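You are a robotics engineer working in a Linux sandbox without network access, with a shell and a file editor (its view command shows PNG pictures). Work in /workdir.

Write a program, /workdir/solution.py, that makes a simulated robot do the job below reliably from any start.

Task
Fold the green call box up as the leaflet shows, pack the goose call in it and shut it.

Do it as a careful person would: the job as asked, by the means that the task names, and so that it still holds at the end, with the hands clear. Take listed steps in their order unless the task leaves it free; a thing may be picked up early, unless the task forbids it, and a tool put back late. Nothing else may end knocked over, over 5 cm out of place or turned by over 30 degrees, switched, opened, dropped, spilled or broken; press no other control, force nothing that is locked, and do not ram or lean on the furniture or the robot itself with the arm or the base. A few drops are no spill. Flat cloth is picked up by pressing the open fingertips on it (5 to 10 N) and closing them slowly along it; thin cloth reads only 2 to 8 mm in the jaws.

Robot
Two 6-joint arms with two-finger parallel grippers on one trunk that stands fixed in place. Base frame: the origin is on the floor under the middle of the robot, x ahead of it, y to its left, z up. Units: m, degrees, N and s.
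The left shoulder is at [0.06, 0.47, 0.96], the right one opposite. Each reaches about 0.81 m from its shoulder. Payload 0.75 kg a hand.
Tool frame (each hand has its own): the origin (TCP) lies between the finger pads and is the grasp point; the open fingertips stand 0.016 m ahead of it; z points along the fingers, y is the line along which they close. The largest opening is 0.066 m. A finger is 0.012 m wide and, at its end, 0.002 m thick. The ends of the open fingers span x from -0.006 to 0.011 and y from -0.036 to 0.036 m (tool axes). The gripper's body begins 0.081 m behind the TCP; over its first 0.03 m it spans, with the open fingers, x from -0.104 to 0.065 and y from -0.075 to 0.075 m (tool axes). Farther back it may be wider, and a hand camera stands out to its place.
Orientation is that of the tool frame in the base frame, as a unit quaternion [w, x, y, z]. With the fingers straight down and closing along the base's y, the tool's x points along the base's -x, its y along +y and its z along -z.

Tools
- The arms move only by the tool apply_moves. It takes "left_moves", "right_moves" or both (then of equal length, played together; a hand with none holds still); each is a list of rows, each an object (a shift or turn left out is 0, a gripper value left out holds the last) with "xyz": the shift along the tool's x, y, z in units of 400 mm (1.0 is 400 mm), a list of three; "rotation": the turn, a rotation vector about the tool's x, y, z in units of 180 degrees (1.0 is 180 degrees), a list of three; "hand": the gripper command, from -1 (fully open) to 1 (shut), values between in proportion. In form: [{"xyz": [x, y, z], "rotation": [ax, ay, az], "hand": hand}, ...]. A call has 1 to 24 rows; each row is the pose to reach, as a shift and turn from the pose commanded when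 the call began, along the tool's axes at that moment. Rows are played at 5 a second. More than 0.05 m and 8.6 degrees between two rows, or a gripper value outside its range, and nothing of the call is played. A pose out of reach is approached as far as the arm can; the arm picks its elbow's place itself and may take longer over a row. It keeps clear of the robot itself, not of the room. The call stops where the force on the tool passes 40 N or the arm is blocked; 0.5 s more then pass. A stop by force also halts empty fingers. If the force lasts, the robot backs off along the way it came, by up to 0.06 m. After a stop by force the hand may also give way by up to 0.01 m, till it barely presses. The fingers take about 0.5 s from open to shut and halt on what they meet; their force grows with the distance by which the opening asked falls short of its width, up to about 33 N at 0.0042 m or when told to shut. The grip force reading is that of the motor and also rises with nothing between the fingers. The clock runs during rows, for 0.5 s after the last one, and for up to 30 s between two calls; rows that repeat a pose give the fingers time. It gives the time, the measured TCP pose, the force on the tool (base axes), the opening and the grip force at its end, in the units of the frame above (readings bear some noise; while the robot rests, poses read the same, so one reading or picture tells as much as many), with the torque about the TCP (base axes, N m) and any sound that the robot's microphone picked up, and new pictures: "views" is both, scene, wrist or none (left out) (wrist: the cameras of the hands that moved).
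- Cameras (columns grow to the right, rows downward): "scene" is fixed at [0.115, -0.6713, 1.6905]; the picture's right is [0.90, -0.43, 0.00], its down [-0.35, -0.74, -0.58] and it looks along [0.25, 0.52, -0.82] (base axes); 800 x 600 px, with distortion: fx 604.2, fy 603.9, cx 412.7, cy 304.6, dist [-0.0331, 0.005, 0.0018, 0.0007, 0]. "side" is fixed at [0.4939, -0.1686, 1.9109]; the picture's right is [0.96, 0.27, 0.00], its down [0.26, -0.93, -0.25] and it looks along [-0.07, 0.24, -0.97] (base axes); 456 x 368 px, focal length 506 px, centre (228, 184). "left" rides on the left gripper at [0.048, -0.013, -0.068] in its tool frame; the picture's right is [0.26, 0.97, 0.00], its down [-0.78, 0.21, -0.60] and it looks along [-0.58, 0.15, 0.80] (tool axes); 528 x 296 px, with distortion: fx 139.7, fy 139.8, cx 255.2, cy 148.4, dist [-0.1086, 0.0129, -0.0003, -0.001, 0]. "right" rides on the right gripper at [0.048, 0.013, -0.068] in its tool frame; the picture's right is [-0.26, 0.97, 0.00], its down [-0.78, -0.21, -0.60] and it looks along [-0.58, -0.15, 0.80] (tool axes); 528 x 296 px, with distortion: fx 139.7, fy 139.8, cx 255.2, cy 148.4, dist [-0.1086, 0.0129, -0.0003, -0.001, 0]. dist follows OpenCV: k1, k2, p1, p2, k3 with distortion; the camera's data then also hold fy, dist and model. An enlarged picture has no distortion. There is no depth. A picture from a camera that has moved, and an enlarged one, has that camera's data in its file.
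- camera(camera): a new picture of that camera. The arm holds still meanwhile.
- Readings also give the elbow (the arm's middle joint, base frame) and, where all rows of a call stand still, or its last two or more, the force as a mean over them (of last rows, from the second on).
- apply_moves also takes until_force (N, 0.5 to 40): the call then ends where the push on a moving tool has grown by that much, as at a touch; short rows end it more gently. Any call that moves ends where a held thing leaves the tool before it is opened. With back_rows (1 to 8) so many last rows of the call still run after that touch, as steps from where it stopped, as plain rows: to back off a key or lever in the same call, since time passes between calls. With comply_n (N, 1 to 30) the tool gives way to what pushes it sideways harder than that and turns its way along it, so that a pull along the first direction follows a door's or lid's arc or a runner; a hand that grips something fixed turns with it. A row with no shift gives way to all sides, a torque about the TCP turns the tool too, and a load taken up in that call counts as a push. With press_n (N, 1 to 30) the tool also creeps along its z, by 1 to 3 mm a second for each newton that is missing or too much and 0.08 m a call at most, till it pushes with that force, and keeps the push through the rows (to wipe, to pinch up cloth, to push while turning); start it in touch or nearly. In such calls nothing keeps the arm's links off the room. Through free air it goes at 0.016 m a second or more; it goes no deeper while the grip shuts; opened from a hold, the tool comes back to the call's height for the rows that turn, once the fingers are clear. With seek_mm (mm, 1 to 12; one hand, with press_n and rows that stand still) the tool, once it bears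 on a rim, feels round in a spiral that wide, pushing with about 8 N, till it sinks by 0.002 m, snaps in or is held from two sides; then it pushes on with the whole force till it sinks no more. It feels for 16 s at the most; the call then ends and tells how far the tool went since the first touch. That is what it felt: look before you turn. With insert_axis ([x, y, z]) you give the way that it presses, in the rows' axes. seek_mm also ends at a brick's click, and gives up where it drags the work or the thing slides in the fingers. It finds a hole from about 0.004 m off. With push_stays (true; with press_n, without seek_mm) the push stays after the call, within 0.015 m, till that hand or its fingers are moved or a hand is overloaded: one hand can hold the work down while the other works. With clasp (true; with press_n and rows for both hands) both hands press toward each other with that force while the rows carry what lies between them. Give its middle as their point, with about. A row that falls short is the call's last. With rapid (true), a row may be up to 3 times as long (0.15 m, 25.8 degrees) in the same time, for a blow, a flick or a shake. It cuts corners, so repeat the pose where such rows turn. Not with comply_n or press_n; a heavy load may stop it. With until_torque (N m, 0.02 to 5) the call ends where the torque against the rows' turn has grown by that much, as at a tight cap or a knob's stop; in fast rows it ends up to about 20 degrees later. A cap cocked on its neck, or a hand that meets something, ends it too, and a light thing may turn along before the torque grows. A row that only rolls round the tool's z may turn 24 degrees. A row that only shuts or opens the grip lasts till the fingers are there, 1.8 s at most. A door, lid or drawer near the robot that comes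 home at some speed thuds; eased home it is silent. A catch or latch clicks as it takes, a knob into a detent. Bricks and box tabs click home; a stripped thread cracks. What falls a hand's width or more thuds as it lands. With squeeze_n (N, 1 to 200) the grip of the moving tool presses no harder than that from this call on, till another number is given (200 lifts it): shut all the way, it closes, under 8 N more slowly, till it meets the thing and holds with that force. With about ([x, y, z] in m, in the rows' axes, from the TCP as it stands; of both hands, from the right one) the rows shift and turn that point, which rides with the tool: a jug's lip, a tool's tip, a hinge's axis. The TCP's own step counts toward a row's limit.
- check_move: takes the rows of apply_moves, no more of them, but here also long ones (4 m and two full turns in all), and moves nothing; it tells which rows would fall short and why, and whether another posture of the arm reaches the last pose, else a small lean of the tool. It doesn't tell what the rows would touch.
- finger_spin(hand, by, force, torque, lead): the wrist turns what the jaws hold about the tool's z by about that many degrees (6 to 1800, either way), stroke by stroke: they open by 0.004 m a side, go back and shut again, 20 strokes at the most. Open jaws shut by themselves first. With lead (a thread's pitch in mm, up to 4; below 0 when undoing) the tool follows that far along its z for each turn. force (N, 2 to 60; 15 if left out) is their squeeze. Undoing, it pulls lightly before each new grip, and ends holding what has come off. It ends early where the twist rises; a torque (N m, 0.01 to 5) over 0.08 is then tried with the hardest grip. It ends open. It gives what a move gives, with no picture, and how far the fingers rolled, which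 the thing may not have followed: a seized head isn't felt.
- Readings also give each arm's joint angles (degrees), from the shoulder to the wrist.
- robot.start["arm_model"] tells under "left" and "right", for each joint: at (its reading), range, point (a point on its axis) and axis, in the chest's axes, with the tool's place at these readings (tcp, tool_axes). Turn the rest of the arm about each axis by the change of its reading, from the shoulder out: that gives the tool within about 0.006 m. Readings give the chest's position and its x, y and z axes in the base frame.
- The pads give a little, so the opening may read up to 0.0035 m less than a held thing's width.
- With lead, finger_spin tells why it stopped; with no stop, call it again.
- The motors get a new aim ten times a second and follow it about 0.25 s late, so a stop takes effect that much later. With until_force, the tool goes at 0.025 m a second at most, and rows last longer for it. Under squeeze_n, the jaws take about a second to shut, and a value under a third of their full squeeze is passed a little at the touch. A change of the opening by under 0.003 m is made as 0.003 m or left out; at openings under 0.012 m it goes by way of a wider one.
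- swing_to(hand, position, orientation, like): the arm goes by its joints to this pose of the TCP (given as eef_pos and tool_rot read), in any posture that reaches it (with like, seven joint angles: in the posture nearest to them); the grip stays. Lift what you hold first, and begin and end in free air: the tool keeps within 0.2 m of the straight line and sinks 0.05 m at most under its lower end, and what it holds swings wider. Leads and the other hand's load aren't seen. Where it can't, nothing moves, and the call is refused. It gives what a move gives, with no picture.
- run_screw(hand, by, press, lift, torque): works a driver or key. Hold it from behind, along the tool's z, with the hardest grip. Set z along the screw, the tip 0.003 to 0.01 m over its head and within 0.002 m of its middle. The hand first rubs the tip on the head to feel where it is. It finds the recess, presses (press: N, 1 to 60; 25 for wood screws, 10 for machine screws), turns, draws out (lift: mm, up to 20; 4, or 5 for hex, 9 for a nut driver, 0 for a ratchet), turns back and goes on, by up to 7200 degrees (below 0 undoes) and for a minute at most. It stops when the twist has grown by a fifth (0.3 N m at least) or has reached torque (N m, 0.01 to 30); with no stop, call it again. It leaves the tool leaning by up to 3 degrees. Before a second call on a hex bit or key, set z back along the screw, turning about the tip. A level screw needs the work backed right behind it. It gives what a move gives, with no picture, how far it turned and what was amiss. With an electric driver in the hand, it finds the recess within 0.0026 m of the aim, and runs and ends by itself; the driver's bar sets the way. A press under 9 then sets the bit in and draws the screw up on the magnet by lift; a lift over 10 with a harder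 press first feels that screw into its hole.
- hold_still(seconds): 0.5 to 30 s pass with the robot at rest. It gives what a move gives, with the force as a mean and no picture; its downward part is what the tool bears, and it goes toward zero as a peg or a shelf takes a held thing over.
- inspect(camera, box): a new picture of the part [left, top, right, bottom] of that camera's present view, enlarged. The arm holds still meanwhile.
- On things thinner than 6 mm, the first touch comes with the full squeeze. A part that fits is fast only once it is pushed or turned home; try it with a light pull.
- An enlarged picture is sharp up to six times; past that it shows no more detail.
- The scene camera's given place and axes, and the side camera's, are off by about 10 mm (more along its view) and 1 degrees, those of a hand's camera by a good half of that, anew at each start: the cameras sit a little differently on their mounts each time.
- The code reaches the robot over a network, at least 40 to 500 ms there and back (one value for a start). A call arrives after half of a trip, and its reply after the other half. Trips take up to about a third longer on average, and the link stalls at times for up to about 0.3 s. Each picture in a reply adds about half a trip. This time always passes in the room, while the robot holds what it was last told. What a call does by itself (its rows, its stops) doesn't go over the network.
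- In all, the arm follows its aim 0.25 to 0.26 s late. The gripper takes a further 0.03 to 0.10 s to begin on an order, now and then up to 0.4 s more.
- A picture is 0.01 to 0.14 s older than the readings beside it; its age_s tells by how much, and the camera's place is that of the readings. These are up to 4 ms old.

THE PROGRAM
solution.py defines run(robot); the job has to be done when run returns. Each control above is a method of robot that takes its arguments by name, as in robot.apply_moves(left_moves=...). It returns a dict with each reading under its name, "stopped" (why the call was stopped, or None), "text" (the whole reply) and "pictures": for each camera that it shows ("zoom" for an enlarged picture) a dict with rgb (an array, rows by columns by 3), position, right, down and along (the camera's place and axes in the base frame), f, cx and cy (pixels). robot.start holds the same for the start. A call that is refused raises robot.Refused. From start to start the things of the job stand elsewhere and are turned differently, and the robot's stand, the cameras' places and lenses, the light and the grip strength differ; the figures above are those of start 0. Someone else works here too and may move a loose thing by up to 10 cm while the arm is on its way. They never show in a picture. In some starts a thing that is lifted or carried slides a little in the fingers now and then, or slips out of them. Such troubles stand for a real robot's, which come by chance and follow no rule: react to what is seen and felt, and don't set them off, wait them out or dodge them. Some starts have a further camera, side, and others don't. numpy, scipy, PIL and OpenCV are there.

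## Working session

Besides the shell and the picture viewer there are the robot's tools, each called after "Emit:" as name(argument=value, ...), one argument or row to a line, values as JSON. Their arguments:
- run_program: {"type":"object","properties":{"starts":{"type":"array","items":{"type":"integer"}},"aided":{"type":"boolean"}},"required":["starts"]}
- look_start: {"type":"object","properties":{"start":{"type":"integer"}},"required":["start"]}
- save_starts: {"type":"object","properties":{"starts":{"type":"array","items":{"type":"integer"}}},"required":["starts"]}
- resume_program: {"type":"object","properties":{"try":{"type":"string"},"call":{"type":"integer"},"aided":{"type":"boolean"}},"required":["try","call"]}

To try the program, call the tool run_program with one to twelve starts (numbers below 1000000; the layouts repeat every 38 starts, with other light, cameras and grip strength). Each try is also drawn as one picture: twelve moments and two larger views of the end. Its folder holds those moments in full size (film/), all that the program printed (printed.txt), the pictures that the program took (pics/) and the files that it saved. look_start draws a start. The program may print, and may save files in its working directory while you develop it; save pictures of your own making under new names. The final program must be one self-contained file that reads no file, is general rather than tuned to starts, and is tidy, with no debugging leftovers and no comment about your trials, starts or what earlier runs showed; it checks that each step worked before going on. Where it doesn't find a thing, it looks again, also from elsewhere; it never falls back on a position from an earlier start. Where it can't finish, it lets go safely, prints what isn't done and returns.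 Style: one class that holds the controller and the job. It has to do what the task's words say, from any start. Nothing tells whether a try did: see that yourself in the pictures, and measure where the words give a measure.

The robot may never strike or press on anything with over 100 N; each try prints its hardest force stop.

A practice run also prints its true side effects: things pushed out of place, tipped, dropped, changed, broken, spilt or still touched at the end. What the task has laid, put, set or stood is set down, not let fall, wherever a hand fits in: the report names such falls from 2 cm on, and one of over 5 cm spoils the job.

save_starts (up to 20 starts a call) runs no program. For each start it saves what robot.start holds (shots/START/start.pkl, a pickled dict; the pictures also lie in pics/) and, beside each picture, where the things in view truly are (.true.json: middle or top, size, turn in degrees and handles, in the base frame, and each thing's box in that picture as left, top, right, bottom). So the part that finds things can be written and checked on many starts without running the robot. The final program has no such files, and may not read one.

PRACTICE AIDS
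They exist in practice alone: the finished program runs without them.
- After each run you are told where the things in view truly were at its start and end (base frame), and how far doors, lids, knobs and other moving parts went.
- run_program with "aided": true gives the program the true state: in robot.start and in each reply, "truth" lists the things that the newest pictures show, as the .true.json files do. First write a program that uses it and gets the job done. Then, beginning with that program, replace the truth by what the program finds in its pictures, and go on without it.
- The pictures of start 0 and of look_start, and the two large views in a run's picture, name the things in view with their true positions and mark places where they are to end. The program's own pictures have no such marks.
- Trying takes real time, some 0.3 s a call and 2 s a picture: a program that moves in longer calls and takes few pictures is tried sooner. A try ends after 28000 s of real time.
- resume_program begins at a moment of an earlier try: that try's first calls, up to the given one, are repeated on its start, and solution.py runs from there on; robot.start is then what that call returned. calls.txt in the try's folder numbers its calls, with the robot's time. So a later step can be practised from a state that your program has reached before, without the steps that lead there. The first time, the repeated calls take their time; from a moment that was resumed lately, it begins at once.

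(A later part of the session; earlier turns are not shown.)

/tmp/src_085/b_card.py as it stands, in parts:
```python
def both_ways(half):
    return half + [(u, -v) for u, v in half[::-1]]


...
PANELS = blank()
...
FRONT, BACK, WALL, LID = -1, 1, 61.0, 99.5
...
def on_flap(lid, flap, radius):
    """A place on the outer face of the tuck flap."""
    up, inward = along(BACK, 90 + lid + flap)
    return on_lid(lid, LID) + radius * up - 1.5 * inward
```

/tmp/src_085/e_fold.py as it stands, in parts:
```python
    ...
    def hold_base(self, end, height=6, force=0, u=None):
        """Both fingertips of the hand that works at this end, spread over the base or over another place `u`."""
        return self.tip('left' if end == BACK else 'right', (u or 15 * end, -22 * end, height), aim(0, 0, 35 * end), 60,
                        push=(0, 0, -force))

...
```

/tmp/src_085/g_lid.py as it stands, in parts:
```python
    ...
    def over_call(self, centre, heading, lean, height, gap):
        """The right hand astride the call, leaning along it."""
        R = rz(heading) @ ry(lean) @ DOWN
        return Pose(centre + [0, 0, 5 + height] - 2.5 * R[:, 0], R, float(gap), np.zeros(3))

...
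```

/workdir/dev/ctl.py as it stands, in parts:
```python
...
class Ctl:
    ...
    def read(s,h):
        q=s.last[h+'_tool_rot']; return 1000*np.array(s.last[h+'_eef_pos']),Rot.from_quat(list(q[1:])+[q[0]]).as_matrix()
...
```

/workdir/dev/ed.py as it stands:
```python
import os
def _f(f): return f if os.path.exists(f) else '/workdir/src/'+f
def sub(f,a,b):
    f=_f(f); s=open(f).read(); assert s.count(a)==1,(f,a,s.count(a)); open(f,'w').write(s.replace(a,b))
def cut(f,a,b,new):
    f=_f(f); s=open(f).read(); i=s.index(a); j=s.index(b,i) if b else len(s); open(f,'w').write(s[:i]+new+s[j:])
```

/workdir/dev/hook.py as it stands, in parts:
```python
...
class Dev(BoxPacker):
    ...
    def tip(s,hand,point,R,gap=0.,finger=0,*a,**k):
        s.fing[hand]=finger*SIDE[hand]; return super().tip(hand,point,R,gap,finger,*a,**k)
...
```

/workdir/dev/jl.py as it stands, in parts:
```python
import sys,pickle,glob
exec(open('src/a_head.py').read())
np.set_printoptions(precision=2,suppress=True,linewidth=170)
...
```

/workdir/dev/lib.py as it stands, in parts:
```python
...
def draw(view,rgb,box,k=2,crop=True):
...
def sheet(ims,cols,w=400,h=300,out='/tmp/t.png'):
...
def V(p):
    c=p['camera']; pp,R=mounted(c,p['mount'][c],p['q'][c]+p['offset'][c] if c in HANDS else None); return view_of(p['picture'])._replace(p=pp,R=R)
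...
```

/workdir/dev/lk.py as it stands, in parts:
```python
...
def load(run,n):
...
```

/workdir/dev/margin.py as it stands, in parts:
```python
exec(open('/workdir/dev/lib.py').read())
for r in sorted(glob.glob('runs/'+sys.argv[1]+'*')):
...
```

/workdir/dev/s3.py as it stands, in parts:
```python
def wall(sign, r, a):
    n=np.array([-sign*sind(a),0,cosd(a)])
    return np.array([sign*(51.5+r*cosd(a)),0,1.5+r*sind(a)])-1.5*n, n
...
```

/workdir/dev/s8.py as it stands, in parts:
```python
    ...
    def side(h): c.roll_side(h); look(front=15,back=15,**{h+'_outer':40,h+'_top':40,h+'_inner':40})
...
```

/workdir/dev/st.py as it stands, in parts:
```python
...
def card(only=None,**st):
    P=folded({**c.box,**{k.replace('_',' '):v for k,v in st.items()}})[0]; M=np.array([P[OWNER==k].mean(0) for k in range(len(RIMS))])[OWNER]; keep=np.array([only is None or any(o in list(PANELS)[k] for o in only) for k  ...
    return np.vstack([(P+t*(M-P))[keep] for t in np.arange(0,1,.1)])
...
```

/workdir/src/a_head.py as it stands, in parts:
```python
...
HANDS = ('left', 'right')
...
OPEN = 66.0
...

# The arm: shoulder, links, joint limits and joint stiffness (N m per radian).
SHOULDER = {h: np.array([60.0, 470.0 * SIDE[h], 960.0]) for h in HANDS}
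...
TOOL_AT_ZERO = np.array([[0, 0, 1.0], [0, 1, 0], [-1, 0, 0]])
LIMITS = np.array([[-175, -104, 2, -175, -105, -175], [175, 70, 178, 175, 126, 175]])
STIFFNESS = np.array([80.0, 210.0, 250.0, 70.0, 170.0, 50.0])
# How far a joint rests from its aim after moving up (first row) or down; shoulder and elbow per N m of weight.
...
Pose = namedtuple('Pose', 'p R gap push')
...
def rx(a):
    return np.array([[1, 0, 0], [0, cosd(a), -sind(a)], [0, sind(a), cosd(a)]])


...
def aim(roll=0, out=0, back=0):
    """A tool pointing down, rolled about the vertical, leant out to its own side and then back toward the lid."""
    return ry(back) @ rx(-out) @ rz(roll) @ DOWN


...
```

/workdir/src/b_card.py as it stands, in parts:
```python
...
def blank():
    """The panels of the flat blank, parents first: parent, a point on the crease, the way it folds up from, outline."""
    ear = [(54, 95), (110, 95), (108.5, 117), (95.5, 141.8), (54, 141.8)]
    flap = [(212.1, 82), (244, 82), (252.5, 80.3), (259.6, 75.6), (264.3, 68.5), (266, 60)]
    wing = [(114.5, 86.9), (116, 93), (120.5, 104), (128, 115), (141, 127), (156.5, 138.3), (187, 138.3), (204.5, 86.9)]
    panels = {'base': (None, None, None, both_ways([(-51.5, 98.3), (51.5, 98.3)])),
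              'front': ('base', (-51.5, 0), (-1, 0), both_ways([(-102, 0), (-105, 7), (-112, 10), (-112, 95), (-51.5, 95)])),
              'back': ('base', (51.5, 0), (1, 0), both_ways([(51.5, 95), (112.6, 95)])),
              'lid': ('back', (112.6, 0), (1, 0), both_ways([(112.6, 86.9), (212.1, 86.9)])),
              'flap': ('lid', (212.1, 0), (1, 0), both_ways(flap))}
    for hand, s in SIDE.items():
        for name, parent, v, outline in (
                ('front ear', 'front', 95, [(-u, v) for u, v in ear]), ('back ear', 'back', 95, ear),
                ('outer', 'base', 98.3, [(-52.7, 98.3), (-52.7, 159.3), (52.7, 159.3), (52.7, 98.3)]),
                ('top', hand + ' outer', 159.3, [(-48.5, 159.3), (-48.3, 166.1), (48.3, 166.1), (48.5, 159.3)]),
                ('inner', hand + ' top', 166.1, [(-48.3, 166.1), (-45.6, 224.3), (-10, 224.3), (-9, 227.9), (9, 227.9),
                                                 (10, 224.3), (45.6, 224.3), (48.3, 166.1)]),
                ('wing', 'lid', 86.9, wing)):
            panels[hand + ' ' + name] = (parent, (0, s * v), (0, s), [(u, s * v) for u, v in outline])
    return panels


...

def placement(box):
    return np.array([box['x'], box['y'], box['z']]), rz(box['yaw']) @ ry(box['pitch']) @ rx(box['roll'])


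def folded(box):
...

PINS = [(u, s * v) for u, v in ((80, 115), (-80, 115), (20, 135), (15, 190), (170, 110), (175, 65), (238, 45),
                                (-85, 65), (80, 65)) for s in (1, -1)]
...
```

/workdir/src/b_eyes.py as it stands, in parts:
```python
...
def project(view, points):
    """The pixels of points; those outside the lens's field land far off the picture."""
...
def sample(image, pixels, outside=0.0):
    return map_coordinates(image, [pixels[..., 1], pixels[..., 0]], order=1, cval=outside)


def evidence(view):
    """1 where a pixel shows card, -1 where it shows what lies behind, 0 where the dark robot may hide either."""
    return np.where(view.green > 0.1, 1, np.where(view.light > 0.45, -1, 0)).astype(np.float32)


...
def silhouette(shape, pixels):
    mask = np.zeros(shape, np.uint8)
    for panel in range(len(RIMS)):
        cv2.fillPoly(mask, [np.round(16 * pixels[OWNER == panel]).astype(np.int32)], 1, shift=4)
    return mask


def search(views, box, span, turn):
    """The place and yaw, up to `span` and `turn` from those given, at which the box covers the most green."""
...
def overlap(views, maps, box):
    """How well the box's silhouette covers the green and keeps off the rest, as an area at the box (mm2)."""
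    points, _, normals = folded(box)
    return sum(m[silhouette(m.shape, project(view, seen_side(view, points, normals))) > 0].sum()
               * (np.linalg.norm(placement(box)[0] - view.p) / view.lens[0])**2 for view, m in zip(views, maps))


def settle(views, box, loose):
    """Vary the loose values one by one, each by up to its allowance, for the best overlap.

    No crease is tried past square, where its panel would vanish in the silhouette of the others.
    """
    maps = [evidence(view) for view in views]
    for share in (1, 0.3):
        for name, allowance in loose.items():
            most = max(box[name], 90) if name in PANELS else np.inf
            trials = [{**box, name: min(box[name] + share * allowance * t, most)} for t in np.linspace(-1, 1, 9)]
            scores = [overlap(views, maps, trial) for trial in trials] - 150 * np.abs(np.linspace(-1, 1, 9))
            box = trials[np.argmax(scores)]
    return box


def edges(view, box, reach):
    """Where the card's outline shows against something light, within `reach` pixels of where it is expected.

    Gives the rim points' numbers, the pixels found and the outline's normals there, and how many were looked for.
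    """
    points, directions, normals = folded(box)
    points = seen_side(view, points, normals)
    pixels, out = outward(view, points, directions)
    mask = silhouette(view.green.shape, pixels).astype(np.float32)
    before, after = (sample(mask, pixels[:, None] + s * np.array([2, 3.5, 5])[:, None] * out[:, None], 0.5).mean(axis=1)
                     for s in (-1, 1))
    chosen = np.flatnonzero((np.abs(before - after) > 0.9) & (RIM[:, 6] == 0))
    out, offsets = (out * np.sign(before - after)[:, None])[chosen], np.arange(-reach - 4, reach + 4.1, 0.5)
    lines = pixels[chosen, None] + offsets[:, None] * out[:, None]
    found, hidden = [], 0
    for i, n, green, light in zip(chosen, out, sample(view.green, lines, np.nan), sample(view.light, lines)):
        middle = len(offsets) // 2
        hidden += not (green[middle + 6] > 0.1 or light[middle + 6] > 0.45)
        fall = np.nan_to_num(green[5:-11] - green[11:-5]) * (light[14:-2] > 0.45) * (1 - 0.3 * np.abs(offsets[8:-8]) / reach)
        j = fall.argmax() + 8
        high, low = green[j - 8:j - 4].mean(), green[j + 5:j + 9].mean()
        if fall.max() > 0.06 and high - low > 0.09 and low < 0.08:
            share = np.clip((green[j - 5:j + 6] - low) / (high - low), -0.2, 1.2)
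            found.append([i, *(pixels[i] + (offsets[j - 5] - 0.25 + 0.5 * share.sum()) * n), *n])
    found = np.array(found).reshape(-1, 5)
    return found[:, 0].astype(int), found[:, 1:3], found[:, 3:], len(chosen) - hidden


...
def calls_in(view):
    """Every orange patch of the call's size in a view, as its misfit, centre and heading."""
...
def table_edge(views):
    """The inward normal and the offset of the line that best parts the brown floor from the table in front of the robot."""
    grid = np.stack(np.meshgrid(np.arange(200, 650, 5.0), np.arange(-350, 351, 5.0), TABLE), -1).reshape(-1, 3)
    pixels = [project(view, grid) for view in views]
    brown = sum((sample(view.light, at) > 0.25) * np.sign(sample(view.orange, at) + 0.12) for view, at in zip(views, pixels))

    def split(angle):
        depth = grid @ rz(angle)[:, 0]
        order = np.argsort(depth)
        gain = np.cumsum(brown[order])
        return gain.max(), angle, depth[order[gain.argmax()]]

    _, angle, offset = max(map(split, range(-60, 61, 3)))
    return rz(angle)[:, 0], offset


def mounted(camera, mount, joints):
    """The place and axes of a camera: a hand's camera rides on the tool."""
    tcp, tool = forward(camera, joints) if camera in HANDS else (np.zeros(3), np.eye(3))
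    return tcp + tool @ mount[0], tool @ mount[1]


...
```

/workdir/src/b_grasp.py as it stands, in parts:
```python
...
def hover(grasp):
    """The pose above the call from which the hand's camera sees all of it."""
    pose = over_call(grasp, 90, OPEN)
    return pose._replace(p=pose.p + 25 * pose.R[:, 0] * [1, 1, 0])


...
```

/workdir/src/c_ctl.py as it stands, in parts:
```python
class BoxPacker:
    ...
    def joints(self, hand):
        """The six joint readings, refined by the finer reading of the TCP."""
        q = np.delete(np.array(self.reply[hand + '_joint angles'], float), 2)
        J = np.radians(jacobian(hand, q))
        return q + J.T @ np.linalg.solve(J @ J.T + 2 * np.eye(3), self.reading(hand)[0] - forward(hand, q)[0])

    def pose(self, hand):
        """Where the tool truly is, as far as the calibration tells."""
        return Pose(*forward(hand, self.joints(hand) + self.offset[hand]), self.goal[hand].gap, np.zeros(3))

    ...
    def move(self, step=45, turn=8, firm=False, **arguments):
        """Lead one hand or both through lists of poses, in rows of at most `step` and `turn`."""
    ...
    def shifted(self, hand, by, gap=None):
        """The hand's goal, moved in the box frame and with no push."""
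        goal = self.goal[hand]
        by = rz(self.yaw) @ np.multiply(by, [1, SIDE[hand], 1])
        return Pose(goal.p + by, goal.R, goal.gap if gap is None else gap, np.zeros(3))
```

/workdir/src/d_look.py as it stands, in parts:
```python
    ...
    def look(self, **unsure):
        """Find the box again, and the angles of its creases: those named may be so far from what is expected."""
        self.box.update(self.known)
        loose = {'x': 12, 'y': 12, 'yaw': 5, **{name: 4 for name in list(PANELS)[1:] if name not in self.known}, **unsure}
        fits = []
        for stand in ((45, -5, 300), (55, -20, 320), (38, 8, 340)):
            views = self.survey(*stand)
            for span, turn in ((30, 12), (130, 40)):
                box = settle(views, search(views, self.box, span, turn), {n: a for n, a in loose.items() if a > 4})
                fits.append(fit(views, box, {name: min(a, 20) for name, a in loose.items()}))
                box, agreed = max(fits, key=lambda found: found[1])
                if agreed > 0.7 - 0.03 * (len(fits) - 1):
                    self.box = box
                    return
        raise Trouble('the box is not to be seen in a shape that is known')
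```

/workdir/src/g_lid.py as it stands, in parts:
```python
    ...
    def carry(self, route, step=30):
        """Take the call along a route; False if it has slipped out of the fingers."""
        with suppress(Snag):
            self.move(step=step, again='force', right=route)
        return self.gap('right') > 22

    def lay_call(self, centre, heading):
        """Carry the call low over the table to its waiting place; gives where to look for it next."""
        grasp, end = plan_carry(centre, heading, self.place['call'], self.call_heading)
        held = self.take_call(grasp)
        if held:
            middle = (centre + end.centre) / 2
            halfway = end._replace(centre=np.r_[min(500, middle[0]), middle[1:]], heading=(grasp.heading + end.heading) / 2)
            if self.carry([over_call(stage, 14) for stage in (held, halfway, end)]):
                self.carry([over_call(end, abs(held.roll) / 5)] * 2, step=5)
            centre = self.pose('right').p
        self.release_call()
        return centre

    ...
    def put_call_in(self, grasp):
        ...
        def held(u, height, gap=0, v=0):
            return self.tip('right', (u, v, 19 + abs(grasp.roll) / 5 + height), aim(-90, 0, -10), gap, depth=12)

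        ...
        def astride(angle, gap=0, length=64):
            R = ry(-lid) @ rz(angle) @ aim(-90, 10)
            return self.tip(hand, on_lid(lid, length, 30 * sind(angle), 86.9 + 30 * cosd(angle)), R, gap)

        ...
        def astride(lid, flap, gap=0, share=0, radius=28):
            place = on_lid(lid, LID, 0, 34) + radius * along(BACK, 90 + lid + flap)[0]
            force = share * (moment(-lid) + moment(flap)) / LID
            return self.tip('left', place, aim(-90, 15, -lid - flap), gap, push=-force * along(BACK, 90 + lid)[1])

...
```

```bash
cd /workdir && sed -n 108,150p runs/086_start116/out.txt | cut -c1-170; cat > /tmp/a.py <<'E'
exec(open('/workdir/dev/lib.py').read())
ims=[]
for run,ln in (('086_start116',264),('086_start140',255)):
    P=pickle.load(open('runs/%s/pics.pkl'%run,'rb')); L=pickle.load(open('runs/%s/log.pkl'%run,'rb'))
    n=int(open('runs/%s/out.txt'%run).read().split('\n')[ln-2].split()[0][1:])
    box=[l for l in L if l[0]==n+4][0][6]['box']
    for p in P:
        if n<p['n']<=n+3:
            v=V(p); ims.append(draw(v,p['picture']['rgb'],box,4)); print(p['camera'],len(edges(v,box,2)[0]),edges(v,box,2)[3])
sheet(ims,3,600,450)
E
python3 /tmp/a.py
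```

```text
#139 L[-14 249 178] e[2 -0 2] R[-17 227 198] e[1 2 -2] |
  look 0.96 [-0.2 1.2 -0.2] {}
== faced call 142 t=328
#143 L[70 189 80] e[0 -1 0] g0.0 |
#144 R[-8 15 110] e[-0 -0 0] g0.0 F[-9 14 -0] |
#145 R[-9 16 9] e[-1 1 -4] g0.0 |
#146 R[-10 17 4] e[-2 2 1] g0.0 F[-8 10 29] |
#147 L[94 110 13] e[1 -1 -2] g0.0 | box=(387,-3,741,1)
#148 L[27 113 15] e[0 -1 -0] g0.0 | B=88 Lbe=62
#149 L[25 79 16] e[1 -3 1] g0.0 | B=82 Lbe=124
#150 L[44 68 17] e[7 0 2] g0.0 | B=74 Lbe=161 box=(387,-2,741,1)
#151 | Lbe=163
#152 L[22 103 14] e[-0 -1 -1] g0.0 | Lbe=98
#153 L[25 178 26] e[3 -1 -1] g0.0 |
#154 L[-93 112 12] e[0 -0 -3] g0.0 |
#155 L[-27 114 14] e[-0 -1 -1] g0.0 | F=91 Lfe=58
#156 L[-29 77 13] e[-6 -5 -2] g0.0 | F=82 Lfe=138
#157 L[-45 64 11] e[-8 -4 -4] g0.0 | F=76 Lfe=172
#158 | box=(388,-1,741,1)
#159 L[-23 103 13] e[-1 -1 -2] g0.0 | Lfe=103
#160 L[-23 179 24] e[-1 -0 -3] g0.0 |
#161 L[-21 178 116] e[1 -1 -1] g0.0 R[-7 13 113] e[1 -2 -0] g0.0 | box=(386,-3,741,1)
#162 L[17 224 200] e[0 -1 0] R[11 227 199] e[1 1 -1] |
  look 0.94 [-1.4 0.4 -0.2] {'left front ear': (49, 103), 'left back ear': (104, 98)}
FAILED-earsL
== failedearsL call 165 t=398
#166 L[70 191 79] e[0 1 -1] g0.0 |
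#167 R[-10 13 110] e[-2 -2 0] g0.0 F[-10 13 0] |
#168 R[-11 14 12] e[-3 -1 -2] g0.0 |
#169 R[-12 17 4] e[-4 2 1] g0.0 F[-6 7 28] |
#170 L[94 110 14] e[1 -2 -1] g0.0 |
#171 L[22 110 15] e[-4 -4 -0] g0.0 |
#172 L[25 79 18] e[2 -3 3] g0.0 | Lbe=123
#173 L[46 68 18] e[9 1 3] g0.0 | Lbe=162
#174 | Lbe=164
#175 L[22 103 16] e[-0 -1 1] g0.0 | Lbe=98
#176 L[21 178 28] e[-1 -1 1] g0.0 |
#177 L[-92 112 14] e[1 0 -1] g0.0 |
#178 L[-26 113 15] e[1 -1 -0] g0.0 | box=(387,-3,741,1)
#179 L[-31 75 15] e[-8 -7 -0] g0.0 | Lfe=141
#180 L[-46 63 13] e[-8 -5 -2] g0.0 | F=73 Lfe=172
#181 | box=(387,-2,741,1)
#182 L[-22 104 14] e[0 0 -1] g0.0 | Lfe=104
left 142 171
right 166 199
scene 85 157
left 178 238
right 190 282
scene 173 166
```

View /tmp/t.png

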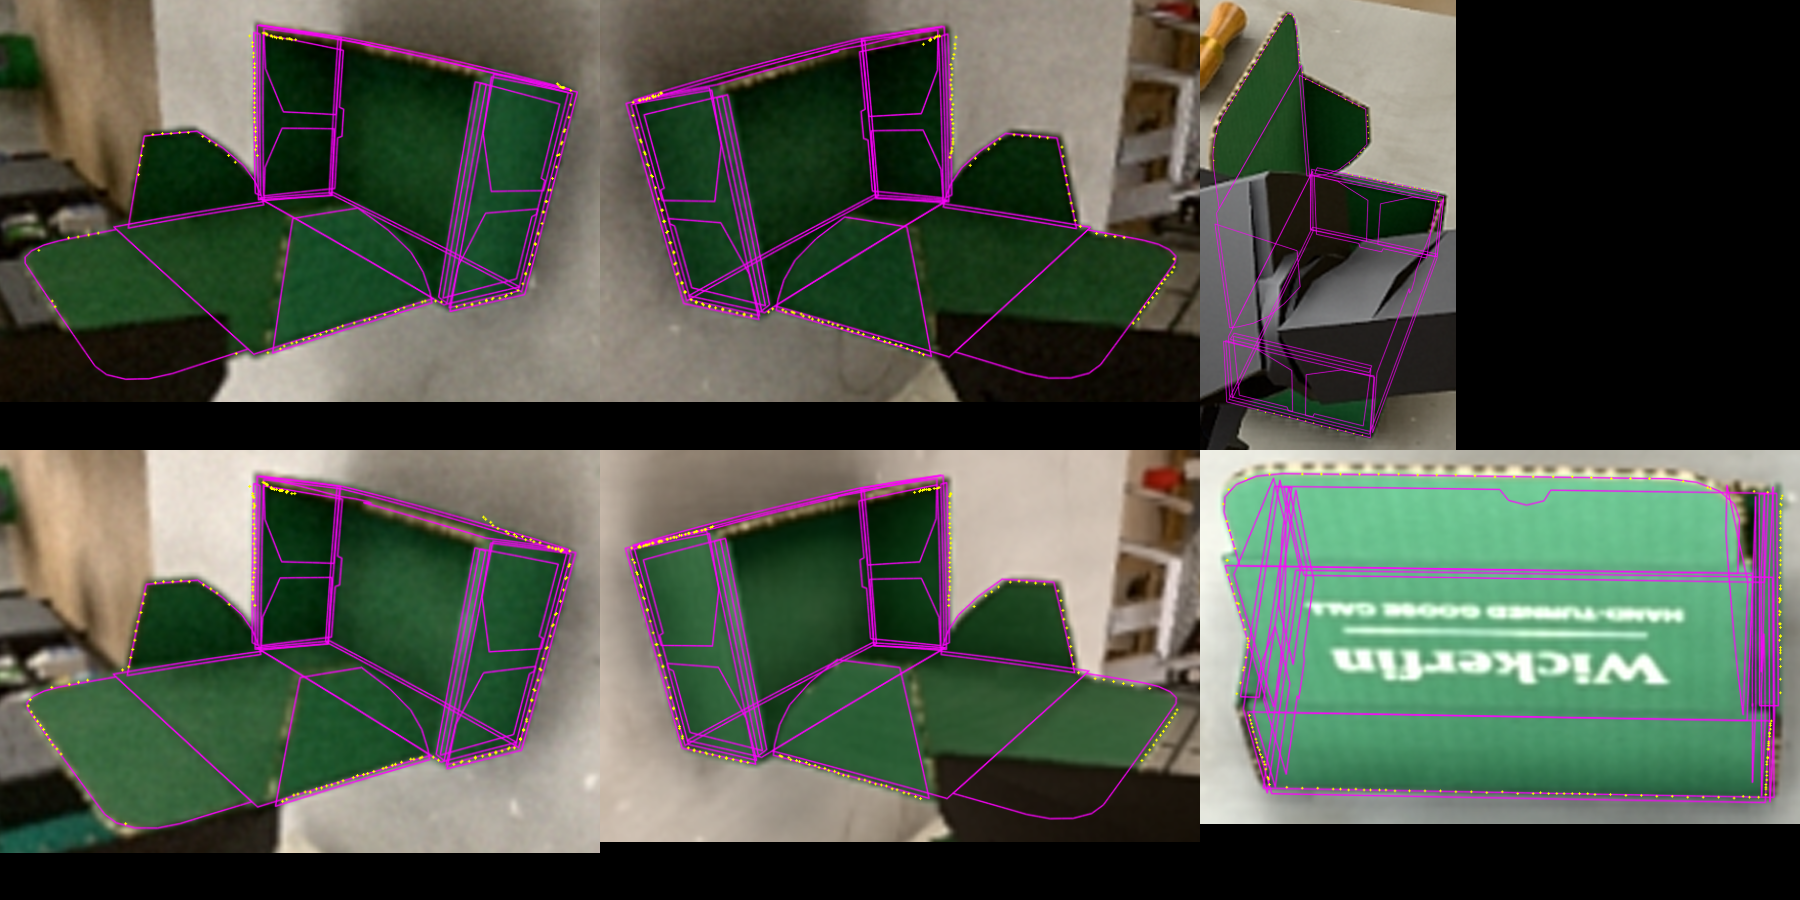

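```bash
cd /workdir && cat > /tmp/a.py <<'E'
exec(open('/workdir/dev/lib.py').read())
ims=[]
run='086_start116'
P=pickle.load(open('runs/%s/pics.pkl'%run,'rb')); L=pickle.load(open('runs/%s/log.pkl'%run,'rb'))
n=162
box=[l for l in L if l[0]==n+4][0][6]['box']; ps=[p for p in P if n<p['n']<=n+3]; views=[V(p) for p in ps]
for p,v in zip(ps,views): ims.append(draw(v,p['picture']['rgb'],box,4))
for p,v in zip(ps,views): ims.append(draw(v,np.uint8(np.dstack([127*(evidence(v)+1)]*3)),box,4))
sheet(ims,3,600,400)
maps=[evidence(v) for v in views]
b0=search(views,ps[0]['box'],30,12); print({k:round(v) for k,v in b0.items() if v})
for b in (b0,box):
  print([(a,[round(overlap([v],[m],{**b,'left front ear':a})-overlap([v],[m],{**b,'left front ear':103})) for v,m in zip(views,maps)]) for a in (-20,0,28,53,78)])
E
python3 /tmp/a.py
```

```text
{'x': 386, 'y': -7, 'z': 740, 'yaw': 1, 'front': 72, 'back': 69, 'lid': -4, 'left front ear': 103, 'left back ear': 96, 'left outer': -1, 'left top': 1, 'left inner': 1, 'right front ear': -13, 'right back ear': -17, 'right outer': -1, 'right top': 1, 'right inner': 1}
[(-20, [-3748, -606, -400]), (0, [-1580, -264, 36]), (28, [-152, -241, 26]), (53, [87, -132, 24]), (78, [51, -54, 17])]
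[(-20, [-3849, -442, -366]), (0, [-1732, -166, -10]), (28, [-64, -197, 36]), (53, [64, -110, 38]), (78, [64, -32, 26])]
```

View /tmp/t.png

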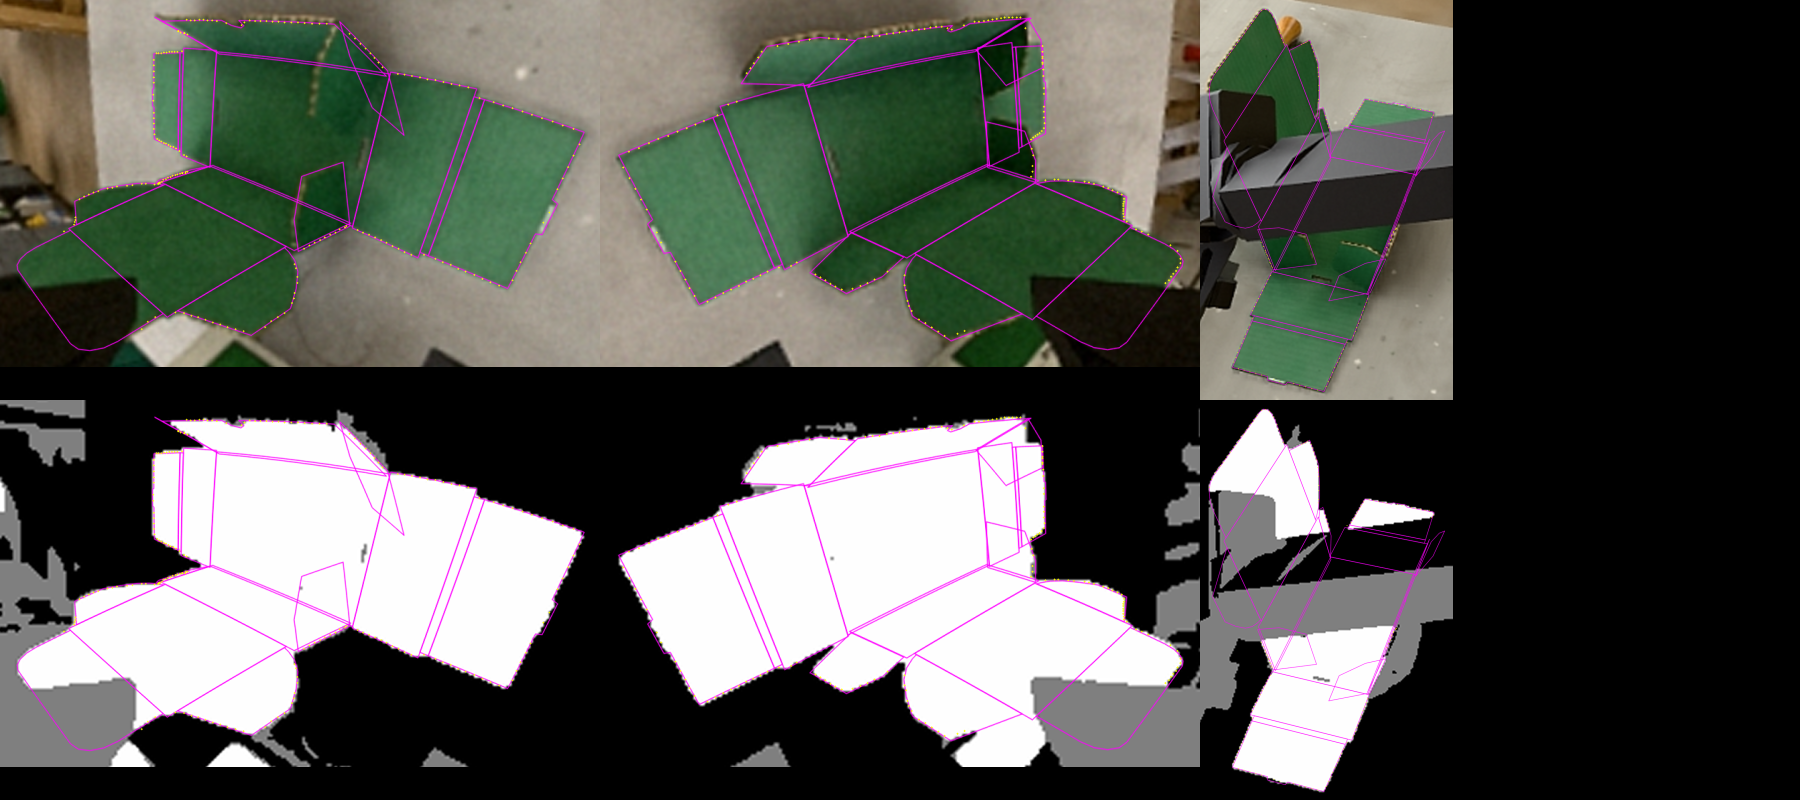

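```bash
cd /workdir && cat > /tmp/e.py <<'E'
exec(open('/workdir/dev/ed.py').read())
sub('b_eyes.py','''            most = max(box[name], 90) if name in PANELS else np.inf
            trials = [{**box, name: min(box[name] + share * allowance * t, most)} for t in np.linspace(-1, 1, 9)]
            scores = [overlap(views, maps, trial) for trial in trials] - 150 * np.abs(np.linspace(-1, 1, 9))
''','''            span, steps = share * allowance, np.linspace(-1, 1, 9)
            most = max(box[name], 90) if name in PANELS else np.inf
            trials = [{**box, name: min(box[name] + span * t, most)} for t in steps]
            scores = [overlap(views, maps, trial) for trial in trials] - max(150, 4 * span) * np.abs(steps)
''')
sub('d_look.py','0.7 - 0.03 *','0.7 - 0.04 *')
sub('g_lid.py','over_call(end, abs(held.roll) / 5)','over_call(end, abs(held.roll) / 3)')
sub('g_lid.py','19 + abs(grasp.roll) / 5 + height','19 + abs(grasp.roll) / 3 + height')
E
python3 /tmp/e.py; cat > /tmp/a.py <<'E'
exec(open('/workdir/dev/lib.py').read())
ims=[]
for run in ('086_start118','086_start119'):
    P=pickle.load(open('runs/%s/pics.pkl'%run,'rb')); L={l[0]:l for l in pickle.load(open('runs/%s/log.pkl'%run,'rb'))}
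    for p in P:
        if 'take_call' in L[p['n']][6]['where'] and 85<p['n']<108:
            v=V(p); print(run,p['n'],[(round(m),c,round(h)) for m,c,h in calls_in(v) if m<70],p['truth']['goose call']['centre']); ims.append(np.asarray(p['picture']['rgb'])[...,::-1].copy())
sheet(ims,4,480,270)
E
python3 /tmp/a.py; grep  "TRY\|got" runs/086_start119/out.txt | sed 's/Grasp(centre=array//; s/np.float64//g'
```

```text
086_start118 91 [(27, array([ 549.4, -279. ,  756. ]), -159)] [0.531, -0.29, 0.756]
086_start118 99 [] [0.521, -0.288, 0.756]
086_start118 105 [(15, array([ 524. , -282.7,  756. ]), -160)] [0.521, -0.288, 0.756]
086_start119 92 [(25, array([ 548. , -279.4,  756. ]), -160)] [0.53, -0.286, 0.756]
086_start119 100 [(67, array([ 555.5, -272.4,  756. ]), -159)] [0.52, -0.283, 0.756]
086_start119 106 [(14, array([ 522.8, -282.9,  756. ]), -160)] [0.52, -0.283, 0.756]
TRY 90 0 -24
  got ([ 580.17774969, -265.15182981,  756.        ]), heading=(97.04161751176841), lean=0, roll=-24) 28.299999999999997
TRY -90 0 24
  got ([ 637.83096661, -256.34428195,  756.        ]), heading=(-78.2955373456096), lean=0, roll=24) 33.0
TRY 90 0 -16
  got ([ 584.80946457, -252.85583548,  756.        ]), heading=(88.40904744242442), lean=0, roll=-16) 32.300000000000004
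TRY 20 -32 -12
  got ([ 548.03138291, -279.3815285 ,  756.        ]), heading=(20.300290164989434), lean=-32, roll=-12) 28.5
TRY 20 -48 -24
  got None 65.5
TRY 200 40 24
  got ([ 522.79316596, -282.94175731,  756.        ]), heading=(199.70504318346377), lean=40, roll=24) 32.0
TRY 90 0 0
  got ([ 538.81272657, -277.67002374,  756.        ]), heading=(90.33188571211441), lean=0, roll=0) 30.700000000000003
```

View /tmp/t.png

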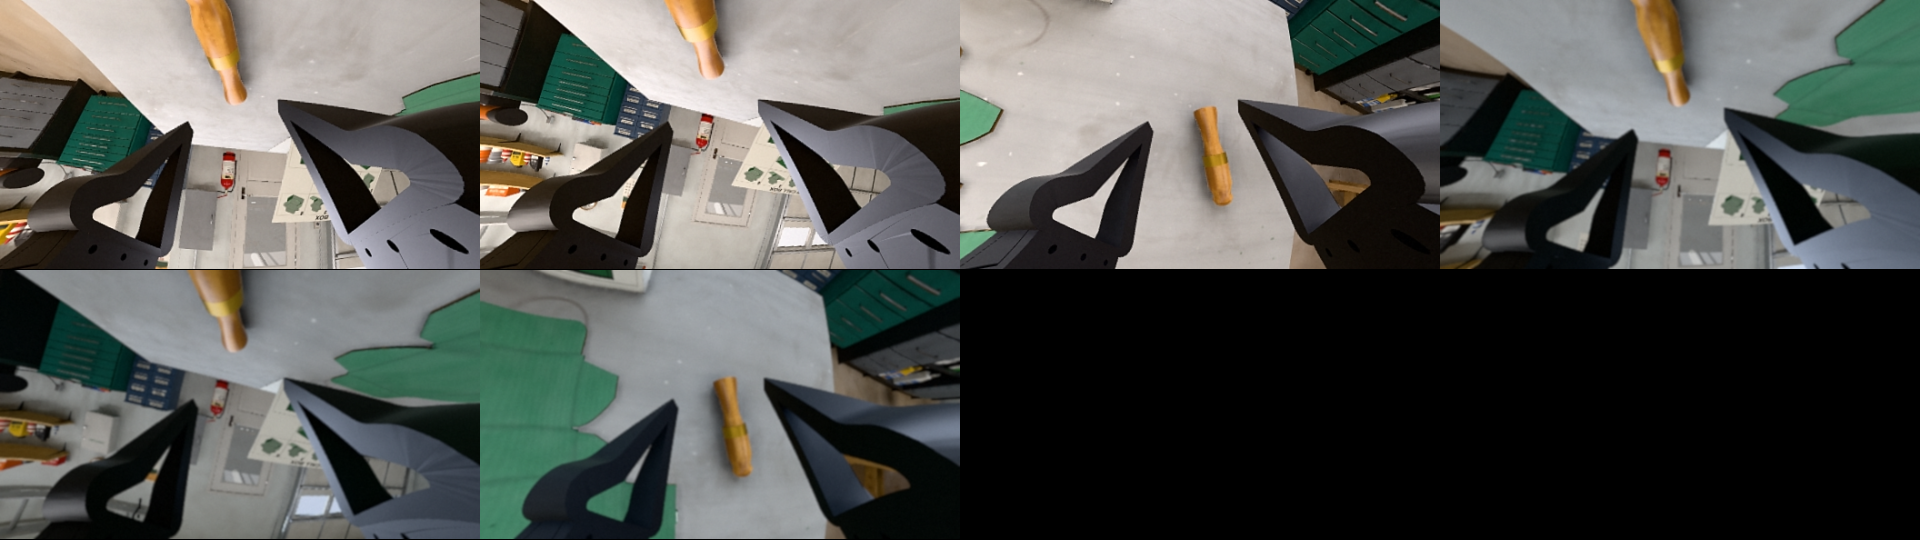

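```bash
cd /workdir && cat > /tmp/e.py <<'E'
exec(open('/workdir/dev/ed.py').read())
sub('b_grasp.py','''    pose = over_call(grasp, 90, OPEN)
    return pose._replace(p=pose.p + 25 * pose.R[:, 0] * [1, 1, 0])''','''    pose, back = over_call(grasp, 90, OPEN), 25 + 1.5 * max(0, -grasp.lean)
    return pose._replace(p=pose.p + back * pose.R[:, 0] * [1, 1, 0])''')
E
python3 /tmp/e.py; awk 'length>120{printf "%s:%d:%d:%s\n",FILENAME,FNR,length,$0}' src/*.py | cut -c5-; cat src/*.py > /tmp/all.py; python3 - <<'E'
import ast,re
s=open('/tmp/all.py').read(); t=ast.parse(s)
names=[n.name for n in ast.walk(t) if isinstance(n,(ast.FunctionDef,ast.ClassDef))]+[x.id for n in t.body if isinstance(n,ast.Assign) for tg in n.targets for x in ast.walk(tg) if isinstance(x,ast.Name)]
print([n for n in set(names) if len(re.findall(r'\b'+n+r'\b',s))<2]); print(len(s.split('\n')))
E
```

```text
b_card.py:13:125:              'front': ('base', (-51.5, 0), (-1, 0), both_ways([(-102, 0), (-105, 7), (-112, 10), (-112, 95), (-51.5, 95)])),
b_card.py:46:123:GAZES = ((0, 55, 0, 240), (-80, 50, 0, 220), (-60, 25, -25, 240), (0, 20, -30, 200), (60, 25, -20, 240), (80, 40, 10, 220),
b_eyes.py:68:128:            score += cv2.matchTemplate(seen, np.float32(silhouette((121, 121), (shadow - place)[:, :2] / 5 + 60)), cv2.TM_CCORR)
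b_eyes.py:117:125:        fall = np.nan_to_num(green[5:-11] - green[11:-5]) * (light[14:-2] > 0.45) * (1 - 0.3 * np.abs(offsets[8:-8]) / reach)
b_eyes.py:179:124:    """The inward normal and the offset of the line that best parts the brown floor from the table in front of the robot."""
b_eyes.py:182:125:    brown = sum((sample(view.light, at) > 0.25) * np.sign(sample(view.orange, at) + 0.12) for view, at in zip(views, pixels))
b_eyes.py:217:121:        view = view._replace(p=least_squares(lambda p: ((project(view._replace(p=p), points) - found) * out).sum(axis=1),
d_look.py:7:122:        p, R = mounted(camera, self.mount[camera], self.joints(camera) + self.offset[camera] if camera in HANDS else None)
d_look.py:81:122:        loose = {'x': 12, 'y': 12, 'yaw': 5, **{name: 4 for name in list(PANELS)[1:] if name not in self.known}, **unsure}
e_fold.py:147:127:        self.move(right=[self.bend(FRONT, 140, 44, 0, 52)], left=[self.hold_base(BACK, 12), self.shifted('left', (60, 0, 90))])
f_sides.py:99:130:            return self.tip(hand, np.add(point, (3, 0, 0)), rx(-lean) @ aim(back=np.clip(lean, 0, 30) / 3 - 25), gap, which, push)
f_sides.py:111:123:            self.move(step=15, turn=3, **{other: [self.grip_front(other, 33, 0, 2, 13)], hand: [finger((0, 255, 18), 47)]})
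f_sides.py:139:129:                    self.move(step=2, firm=True, again='left the tool', **{hand: [astride(27, 0, -1, 9), astride(16, 0, -3, 9)]})
g_lid.py:51:124:            halfway = end._replace(centre=np.r_[min(500, middle[0]), middle[1:]], heading=(grasp.heading + end.heading) / 2)
g_lid.py:157:121:        """Pinch the tuck flap and bend it well past square. The lid is bent back by it, which makes room for packing."""
g_lid.py:167:126:        self.move(step=20, left=[astride(lid, flap + 8, OPEN, radius=60)] + [astride(lid, flap, gap) for gap in (OPEN, 0, 0)])
g_lid.py:184:121:        """Take the right hand off the side wall. Lying flat, a fingertip may catch in the card, so it rears up first."""
g_lid.py:196:136:            return self.tip('left', on_flap(lid, flap, 36) + [0, 10, 0], aim(-90, max(12, 18 - lid / 5), back), gap, -1, (0, 0, -force))
h_job.py:25:129:                route = [Pose(p - back * R[:, 2] + [0, 0, up], R, gap, push) for back, up in ((0, 0), (0, 0), (70, 5), (80, 50))]
['LIMITS', '__init__']
1512
```

```bash
cd /workdir && cat > /tmp/e.py <<'E'
exec(open('/workdir/dev/ed.py').read())
sub('a_head.py','''# The arm: shoulder, links, joint limits and joint stiffness''','''# The arm: shoulder, links and joint stiffness''')
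sub('a_head.py','LIMITS = np.array([[-175, -104, 2, -175, -105, -175], [175, 70, 178, 175, 126, 175]])\n','')
sub('b_card.py',"""    ear = [(54, 95)""","""    front = [(-102, 0), (-105, 7), (-112, 10), (-112, 95), (-51.5, 95)]
    ear = [(54, 95)""")
sub('b_card.py',"both_ways([(-102, 0), (-105, 7), (-112, 10), (-112, 95), (-51.5, 95)])","both_ways(front)")
cut('b_card.py','GAZES = ','\n\n\ndef placement','''# The views of the blank that calibrate a hand: its roll, lean out, lean back and distance.
GAZES = ((0, 55, 0, 240), (-80, 50, 0, 220), (-60, 25, -25, 240), (0, 20, -30, 200),
         (60, 25, -20, 240), (80, 40, 10, 220), (0, 30, 22, 260), (0, 15, 0, 150))''')
sub('b_card.py','''PINS = [''','''# Places of the blank where a fingertip may press to slide it.
PINS = [''')
sub('b_eyes.py','''            score += cv2.matchTemplate(seen, np.float32(silhouette((121, 121), (shadow - place)[:, :2] / 5 + 60)), cv2.TM_CCORR)
''','''            shape = silhouette((121, 121), (shadow - place)[:, :2] / 5 + 60)
            score += cv2.matchTemplate(seen, np.float32(shape), cv2.TM_CCORR)
''')
sub('b_eyes.py','''    found, hidden = [], 0
    for i, n, green, light in zip(chosen, out, sample(view.green, lines, np.nan), sample(view.light, lines)):
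        middle = len(offsets) // 2
''','''    middle, nearness = len(offsets) // 2, 1 - 0.3 * np.abs(offsets[8:-8]) / reach
    found, hidden = [], 0
    for i, n, green, light in zip(chosen, out, sample(view.green, lines, np.nan), sample(view.light, lines)):
''')
sub('b_eyes.py',' * (1 - 0.3 * np.abs(offsets[8:-8]) / reach)\n',' * nearness\n')
sub('b_eyes.py','''"""The inward normal and the offset of the line that best parts the brown floor from the table in front of the robot."""''','''"""The inward normal and the offset of the line that best parts the brown floor from the table's near side."""''')
sub('b_eyes.py','''    pixels = [project(view, grid) for view in views]
    brown = sum((sample(view.light, at) > 0.25) * np.sign(sample(view.orange, at) + 0.12) for view, at in zip(views, pixels))
''','''    brown = 0
    for view in views:
        pixels = project(view, grid)
        brown += (sample(view.light, pixels) > 0.25) * np.sign(sample(view.orange, pixels) + 0.12)
''')
sub('b_eyes.py','''        view = view._replace(p=least_squares(lambda p: ((project(view._replace(p=p), points) - found) * out).sum(axis=1),
                                             view.p, loss='soft_l1', f_scale=0.5).x)
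''','''        best = least_squares(lambda p: ((project(view._replace(p=p), points) - found) * out).sum(axis=1),
                             view.p, loss='soft_l1', f_scale=0.5)
        view = view._replace(p=best.x)
''')
sub('d_look.py','''        p, R = mounted(camera, self.mount[camera], self.joints(camera) + self.offset[camera] if camera in HANDS else None)
''','''        joints = self.joints(camera) + self.offset[camera] if camera in HANDS else None
        p, R = mounted(camera, self.mount[camera], joints)
''')
sub('d_look.py','''        loose = {'x': 12, 'y': 12, 'yaw': 5, **{name: 4 for name in list(PANELS)[1:] if name not in self.known}, **unsure}
''','''        creases = {name: 4 for name in list(PANELS)[1:] if name not in self.known}
        loose = {'x': 12, 'y': 12, 'yaw': 5, **creases, **unsure}
''')
sub('e_fold.py','''0, 52)], left=[self.hold_base(BACK, 12), self.shifted('left', (60, 0, 90))])''','''0, 52)],
                  left=[self.hold_base(BACK, 12), self.shifted('left', (60, 0, 90))])''')
sub('f_sides.py','''            return self.tip(hand, np.add(point, (3, 0, 0)), rx(-lean) @ aim(back=np.clip(lean, 0, 30) / 3 - 25), gap, which, push)
''','''            R = rx(-lean) @ aim(back=np.clip(lean, 0, 30) / 3 - 25)
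            return self.tip(hand, np.add(point, (3, 0, 0)), R, gap, which, push)
''')
sub('f_sides.py','''33, 0, 2, 13)], hand: [finger''','''33, 0, 2, 13)],
                                          hand: [finger''')
sub('f_sides.py','''                with suppress(Snag):
                    self.move(step=2, firm=True, again='left the tool', **{hand: [astride(27, 0, -1, 9), astride(16, 0, -3, 9)]})
''','''                with suppress(Snag):
                    slide = [astride(27, 0, -1, 9), astride(16, 0, -3, 9)]
                    self.move(step=2, firm=True, again='left the tool', **{hand: slide})
''')
sub('g_lid.py','''            middle = (centre + end.centre) / 2
            halfway = end._replace(centre=np.r_[min(500, middle[0]), middle[1:]], heading=(grasp.heading + end.heading) / 2)
''','''            middle = np.minimum((centre + end.centre) / 2, (500, np.inf, np.inf))
            halfway = end._replace(centre=middle, heading=(grasp.heading + end.heading) / 2)
''')
sub('g_lid.py','''"""Pinch the tuck flap and bend it well past square. The lid is bent back by it, which makes room for packing."""''','''"""Pinch the tuck flap and bend it well past square. That bends the lid back, which makes room for packing."""''')
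sub('g_lid.py','''        self.move(step=20, left=[astride(lid, flap + 8, OPEN, radius=60)] + [astride(lid, flap, gap) for gap in (OPEN, 0, 0)])
''','''        self.move(step=20, left=[astride(lid, flap + 8, OPEN, radius=60),
                                 *(astride(lid, flap, gap) for gap in (OPEN, 0, 0))])
''')
sub('g_lid.py','''"""Take the right hand off the side wall. Lying flat, a fingertip may catch in the card, so it rears up first."""''','''"""Take the right hand off the side wall. It rears up first: a flat fingertip may catch in the card."""''')
sub('g_lid.py','''            return self.tip('left', on_flap(lid, flap, 36) + [0, 10, 0], aim(-90, max(12, 18 - lid / 5), back), gap, -1, (0, 0, -force))
''','''            R = aim(-90, max(12, 18 - lid / 5), back)
            return self.tip('left', on_flap(lid, flap, 36) + [0, 10, 0], R, gap, -1, (0, 0, -force))
''')
sub('h_job.py','''                route = [Pose(p - back * R[:, 2] + [0, 0, up], R, gap, push) for back, up in ((0, 0), (0, 0), (70, 5), (80, 50))]
''','''                route = [Pose(p - back * R[:, 2] + [0, 0, up], R, gap, push)
                         for back, up in ((0, 0), (0, 0), (70, 5), (80, 50))]
''')
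E
python3 /tmp/e.py; grep -n "LIMITS" dev/*.py | head -3; sed -i '2a LIMITS = np.array([[-175, -104, 2, -175, -105, -175], [175, 70, 178, 175, 126, 175]])' dev/hook.py; head -5 dev/hook.py;  awk 'length>120{printf "%s:%d:%d\n",FILENAME,FNR,length}' src/*.py; INJ="{6:'roll'}" F=3 python3 dev/mk.py s9.py && python3 dev/dry.py 11 | tail -3; cp -r src /tmp/src_087
```

```text
dev/dry.py:7:globals().update({k:G[k] for k in 'forward inverse linkage turn_by Rotation LIMITS HANDS Dev'.split()})
dev/dry.py:41:                m=np.minimum(q-LIMITS[0],LIMITS[1]-q); note('%s limit j%d'%(h,m.argmin()),m.min(),6); note(h+' singular',abs(q[4]),14)

# ------------------------------------------------------------------ development harness
LIMITS = np.array([[-175, -104, 2, -175, -105, -175], [175, 70, 178, 175, 126, 175]])
import pickle, time, base64, zlib
_out=open('out.txt','w')
== shut call 241 t=636
The box is folded, packed and shut.
time 636 calls 241
```

View /workdir/runs/085_start98/film/11_890s.png

```text
The path /workdir/runs/085_start98/film/11_890s.png does not exist. Please provide a valid path.
```

```bash
cd /workdir && ls runs/085_start98/film; cat dev/st.py; sed -n 25,60p dev/dry.py
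```

```text
00_0s.png
01_48s.png
02_87s.png
03_130s.png
04_185s.png
05_290s.png
06_421s.png
07_525s.png
08_626s.png
09_690s.png
10_825s.png
11_891s.png
# static clearance checks
import numpy as np, re
from scipy.spatial import cKDTree
src=''.join(open('/workdir/src/'+f).read() for f in sorted(__import__('os').listdir('/workdir/src')) if f.endswith('.py')); exec(src)
d=open('/workdir/dev/dry.py').read(); exec(d[d.index('def boxpts'):d.index('class Fake')])
c=BoxPacker.__new__(BoxPacker); c.box={**FLAT,'x':358,'y':18,'z':740,'front':90,'back':90,**dict.fromkeys(EARS,90)}
for h in HANDS: c.box.update({h+' outer':90,h+' top':94,h+' inner':86})
def pts(h,P): B,F=hand_pts(h,P.gap); return P.p+B@P.R.T,P.p+F@P.R.T
def card(only=None,**st):
    P=folded({**c.box,**{k.replace('_',' '):v for k,v in st.items()}})[0]; M=np.array([P[OWNER==k].mean(0) for k in range(len(RIMS))])[OWNER]; keep=np.array([only is None or any(o in list(PANELS)[k] for o in only) for k in OWNER])
    return np.vstack([(P+t*(M-P))[keep] for t in np.arange(0,1,.1)])
def dist(A,B): return round(cKDTree(A).query(B)[0].min())
def fmt(v): return '['+' '.join('%.0f'%x for x in v)+']'
            p,R=forward(h,s.q[h]); x=Rotation.from_matrix(R).as_quat()
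            r.update({h+'_eef_pos':p/1000,h+'_tool_rot':[x[3],*x[:3]],h+'_joint angles':np.insert(s.q[h],2,0),h+'_finger_gap':max(s.gap[h],3)/1000,h+'_wrist_force':np.zeros(3),h+'_gripper_force':0})
        return r
    def hold_still(s,seconds): s.t+=seconds; s.n+=1; return s.state()
    def camera(s,**k): s.n+=1; return s.state()
    inspect=swing_to=camera
    def apply_moves(s,**k):
        s.n+=1; rows={h:k[h+'_moves'] for h in HANDS if h+'_moves' in k}; base={h:forward(h,s.q[h]) for h in rows}; worst={}
        def note(key,v,lim):
            if v<lim: worst[key]=min(worst.get(key,1e9),v)
        N=len(next(iter(rows.values())))
        for i in range(N):
            for h in rows:
                r=rows[h][i]; p,R=base[h]; q=inverse(h,p+R@np.array(r['xyz'])*400,R@turn_by(np.array(r['rotation'])*180),s.q[h])
                if q is None: note(h+' unreachable',0,1); continue
                note(h+' jump',-np.abs(q-s.q[h]).max(),-20); s.q[h]=q; s.gap[h]=33*(1-r['hand'])
                m=np.minimum(q-LIMITS[0],LIMITS[1]-q); note('%s limit j%d'%(h,m.argmin()),m.min(),6); note(h+' singular',abs(q[4]),14)
            W={}
            for h in HANDS:
                q=s.q[h]+s.dev.offset[h]; p,R,pts,_=linkage(h,q); B,F=hand_pts(h,s.gap[h]); B=p+B@R.T; F=p+F@R.T; W[h]=np.vstack([B,F]); W[h+'B']=B
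                if h in rows:
                    note(h+' table',B[:,2].min()-740,5); X=W[h]; note(h+' deck',np.maximum(X[:,0]-180,X[:,2]-835).min(),15)
            if s.travelling:
                P=G['folded'](s.dev.box)[0]; M=np.array([P[G['OWNER']==k].mean(0) for k in range(len(G['RIMS']))])[G['OWNER']]; P=np.vstack([P+t*(M-P) for t in (0,.2,.4,.6,.8)])
                for h in rows: note(h+' box',cKDTree(P).query(W[h],distance_upper_bound=40)[0].min(),18)
            elif s.dev.box['right outer']>80:
                P=G['folded'](s.dev.box)[0]; M=np.array([P[G['OWNER']==k].mean(0) for k in range(len(G['RIMS']))])[G['OWNER']]; P=np.vstack([P+t*(M-P) for t in (0,.2,.4,.6,.8)])
                for h in rows: note(h+' body',cKDTree(P).query(W[h+'B'],distance_upper_bound=40)[0].min(),14)
            note('hands',cKDTree(W['left']).query(W['right'],distance_upper_bound=40)[0].min(),22)
        s.t+=.2*N+.7
        if worst: print('  #%d'%s.dev.n,[fr.name+':%d'%fr.lineno for fr in __import__('traceback').extract_stack() if fr.filename=='<string>' and fr.name not in('call','play','move','travel','run','<lambda>')][-1:],{a:round(float(b)) for a,b in worst.items()})
        return s.state()
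f=Fake(); init=Dev.__init__
def init2(s,robot):
    init(s,robot); f.dev=s
    if G.get('STATE'):
```

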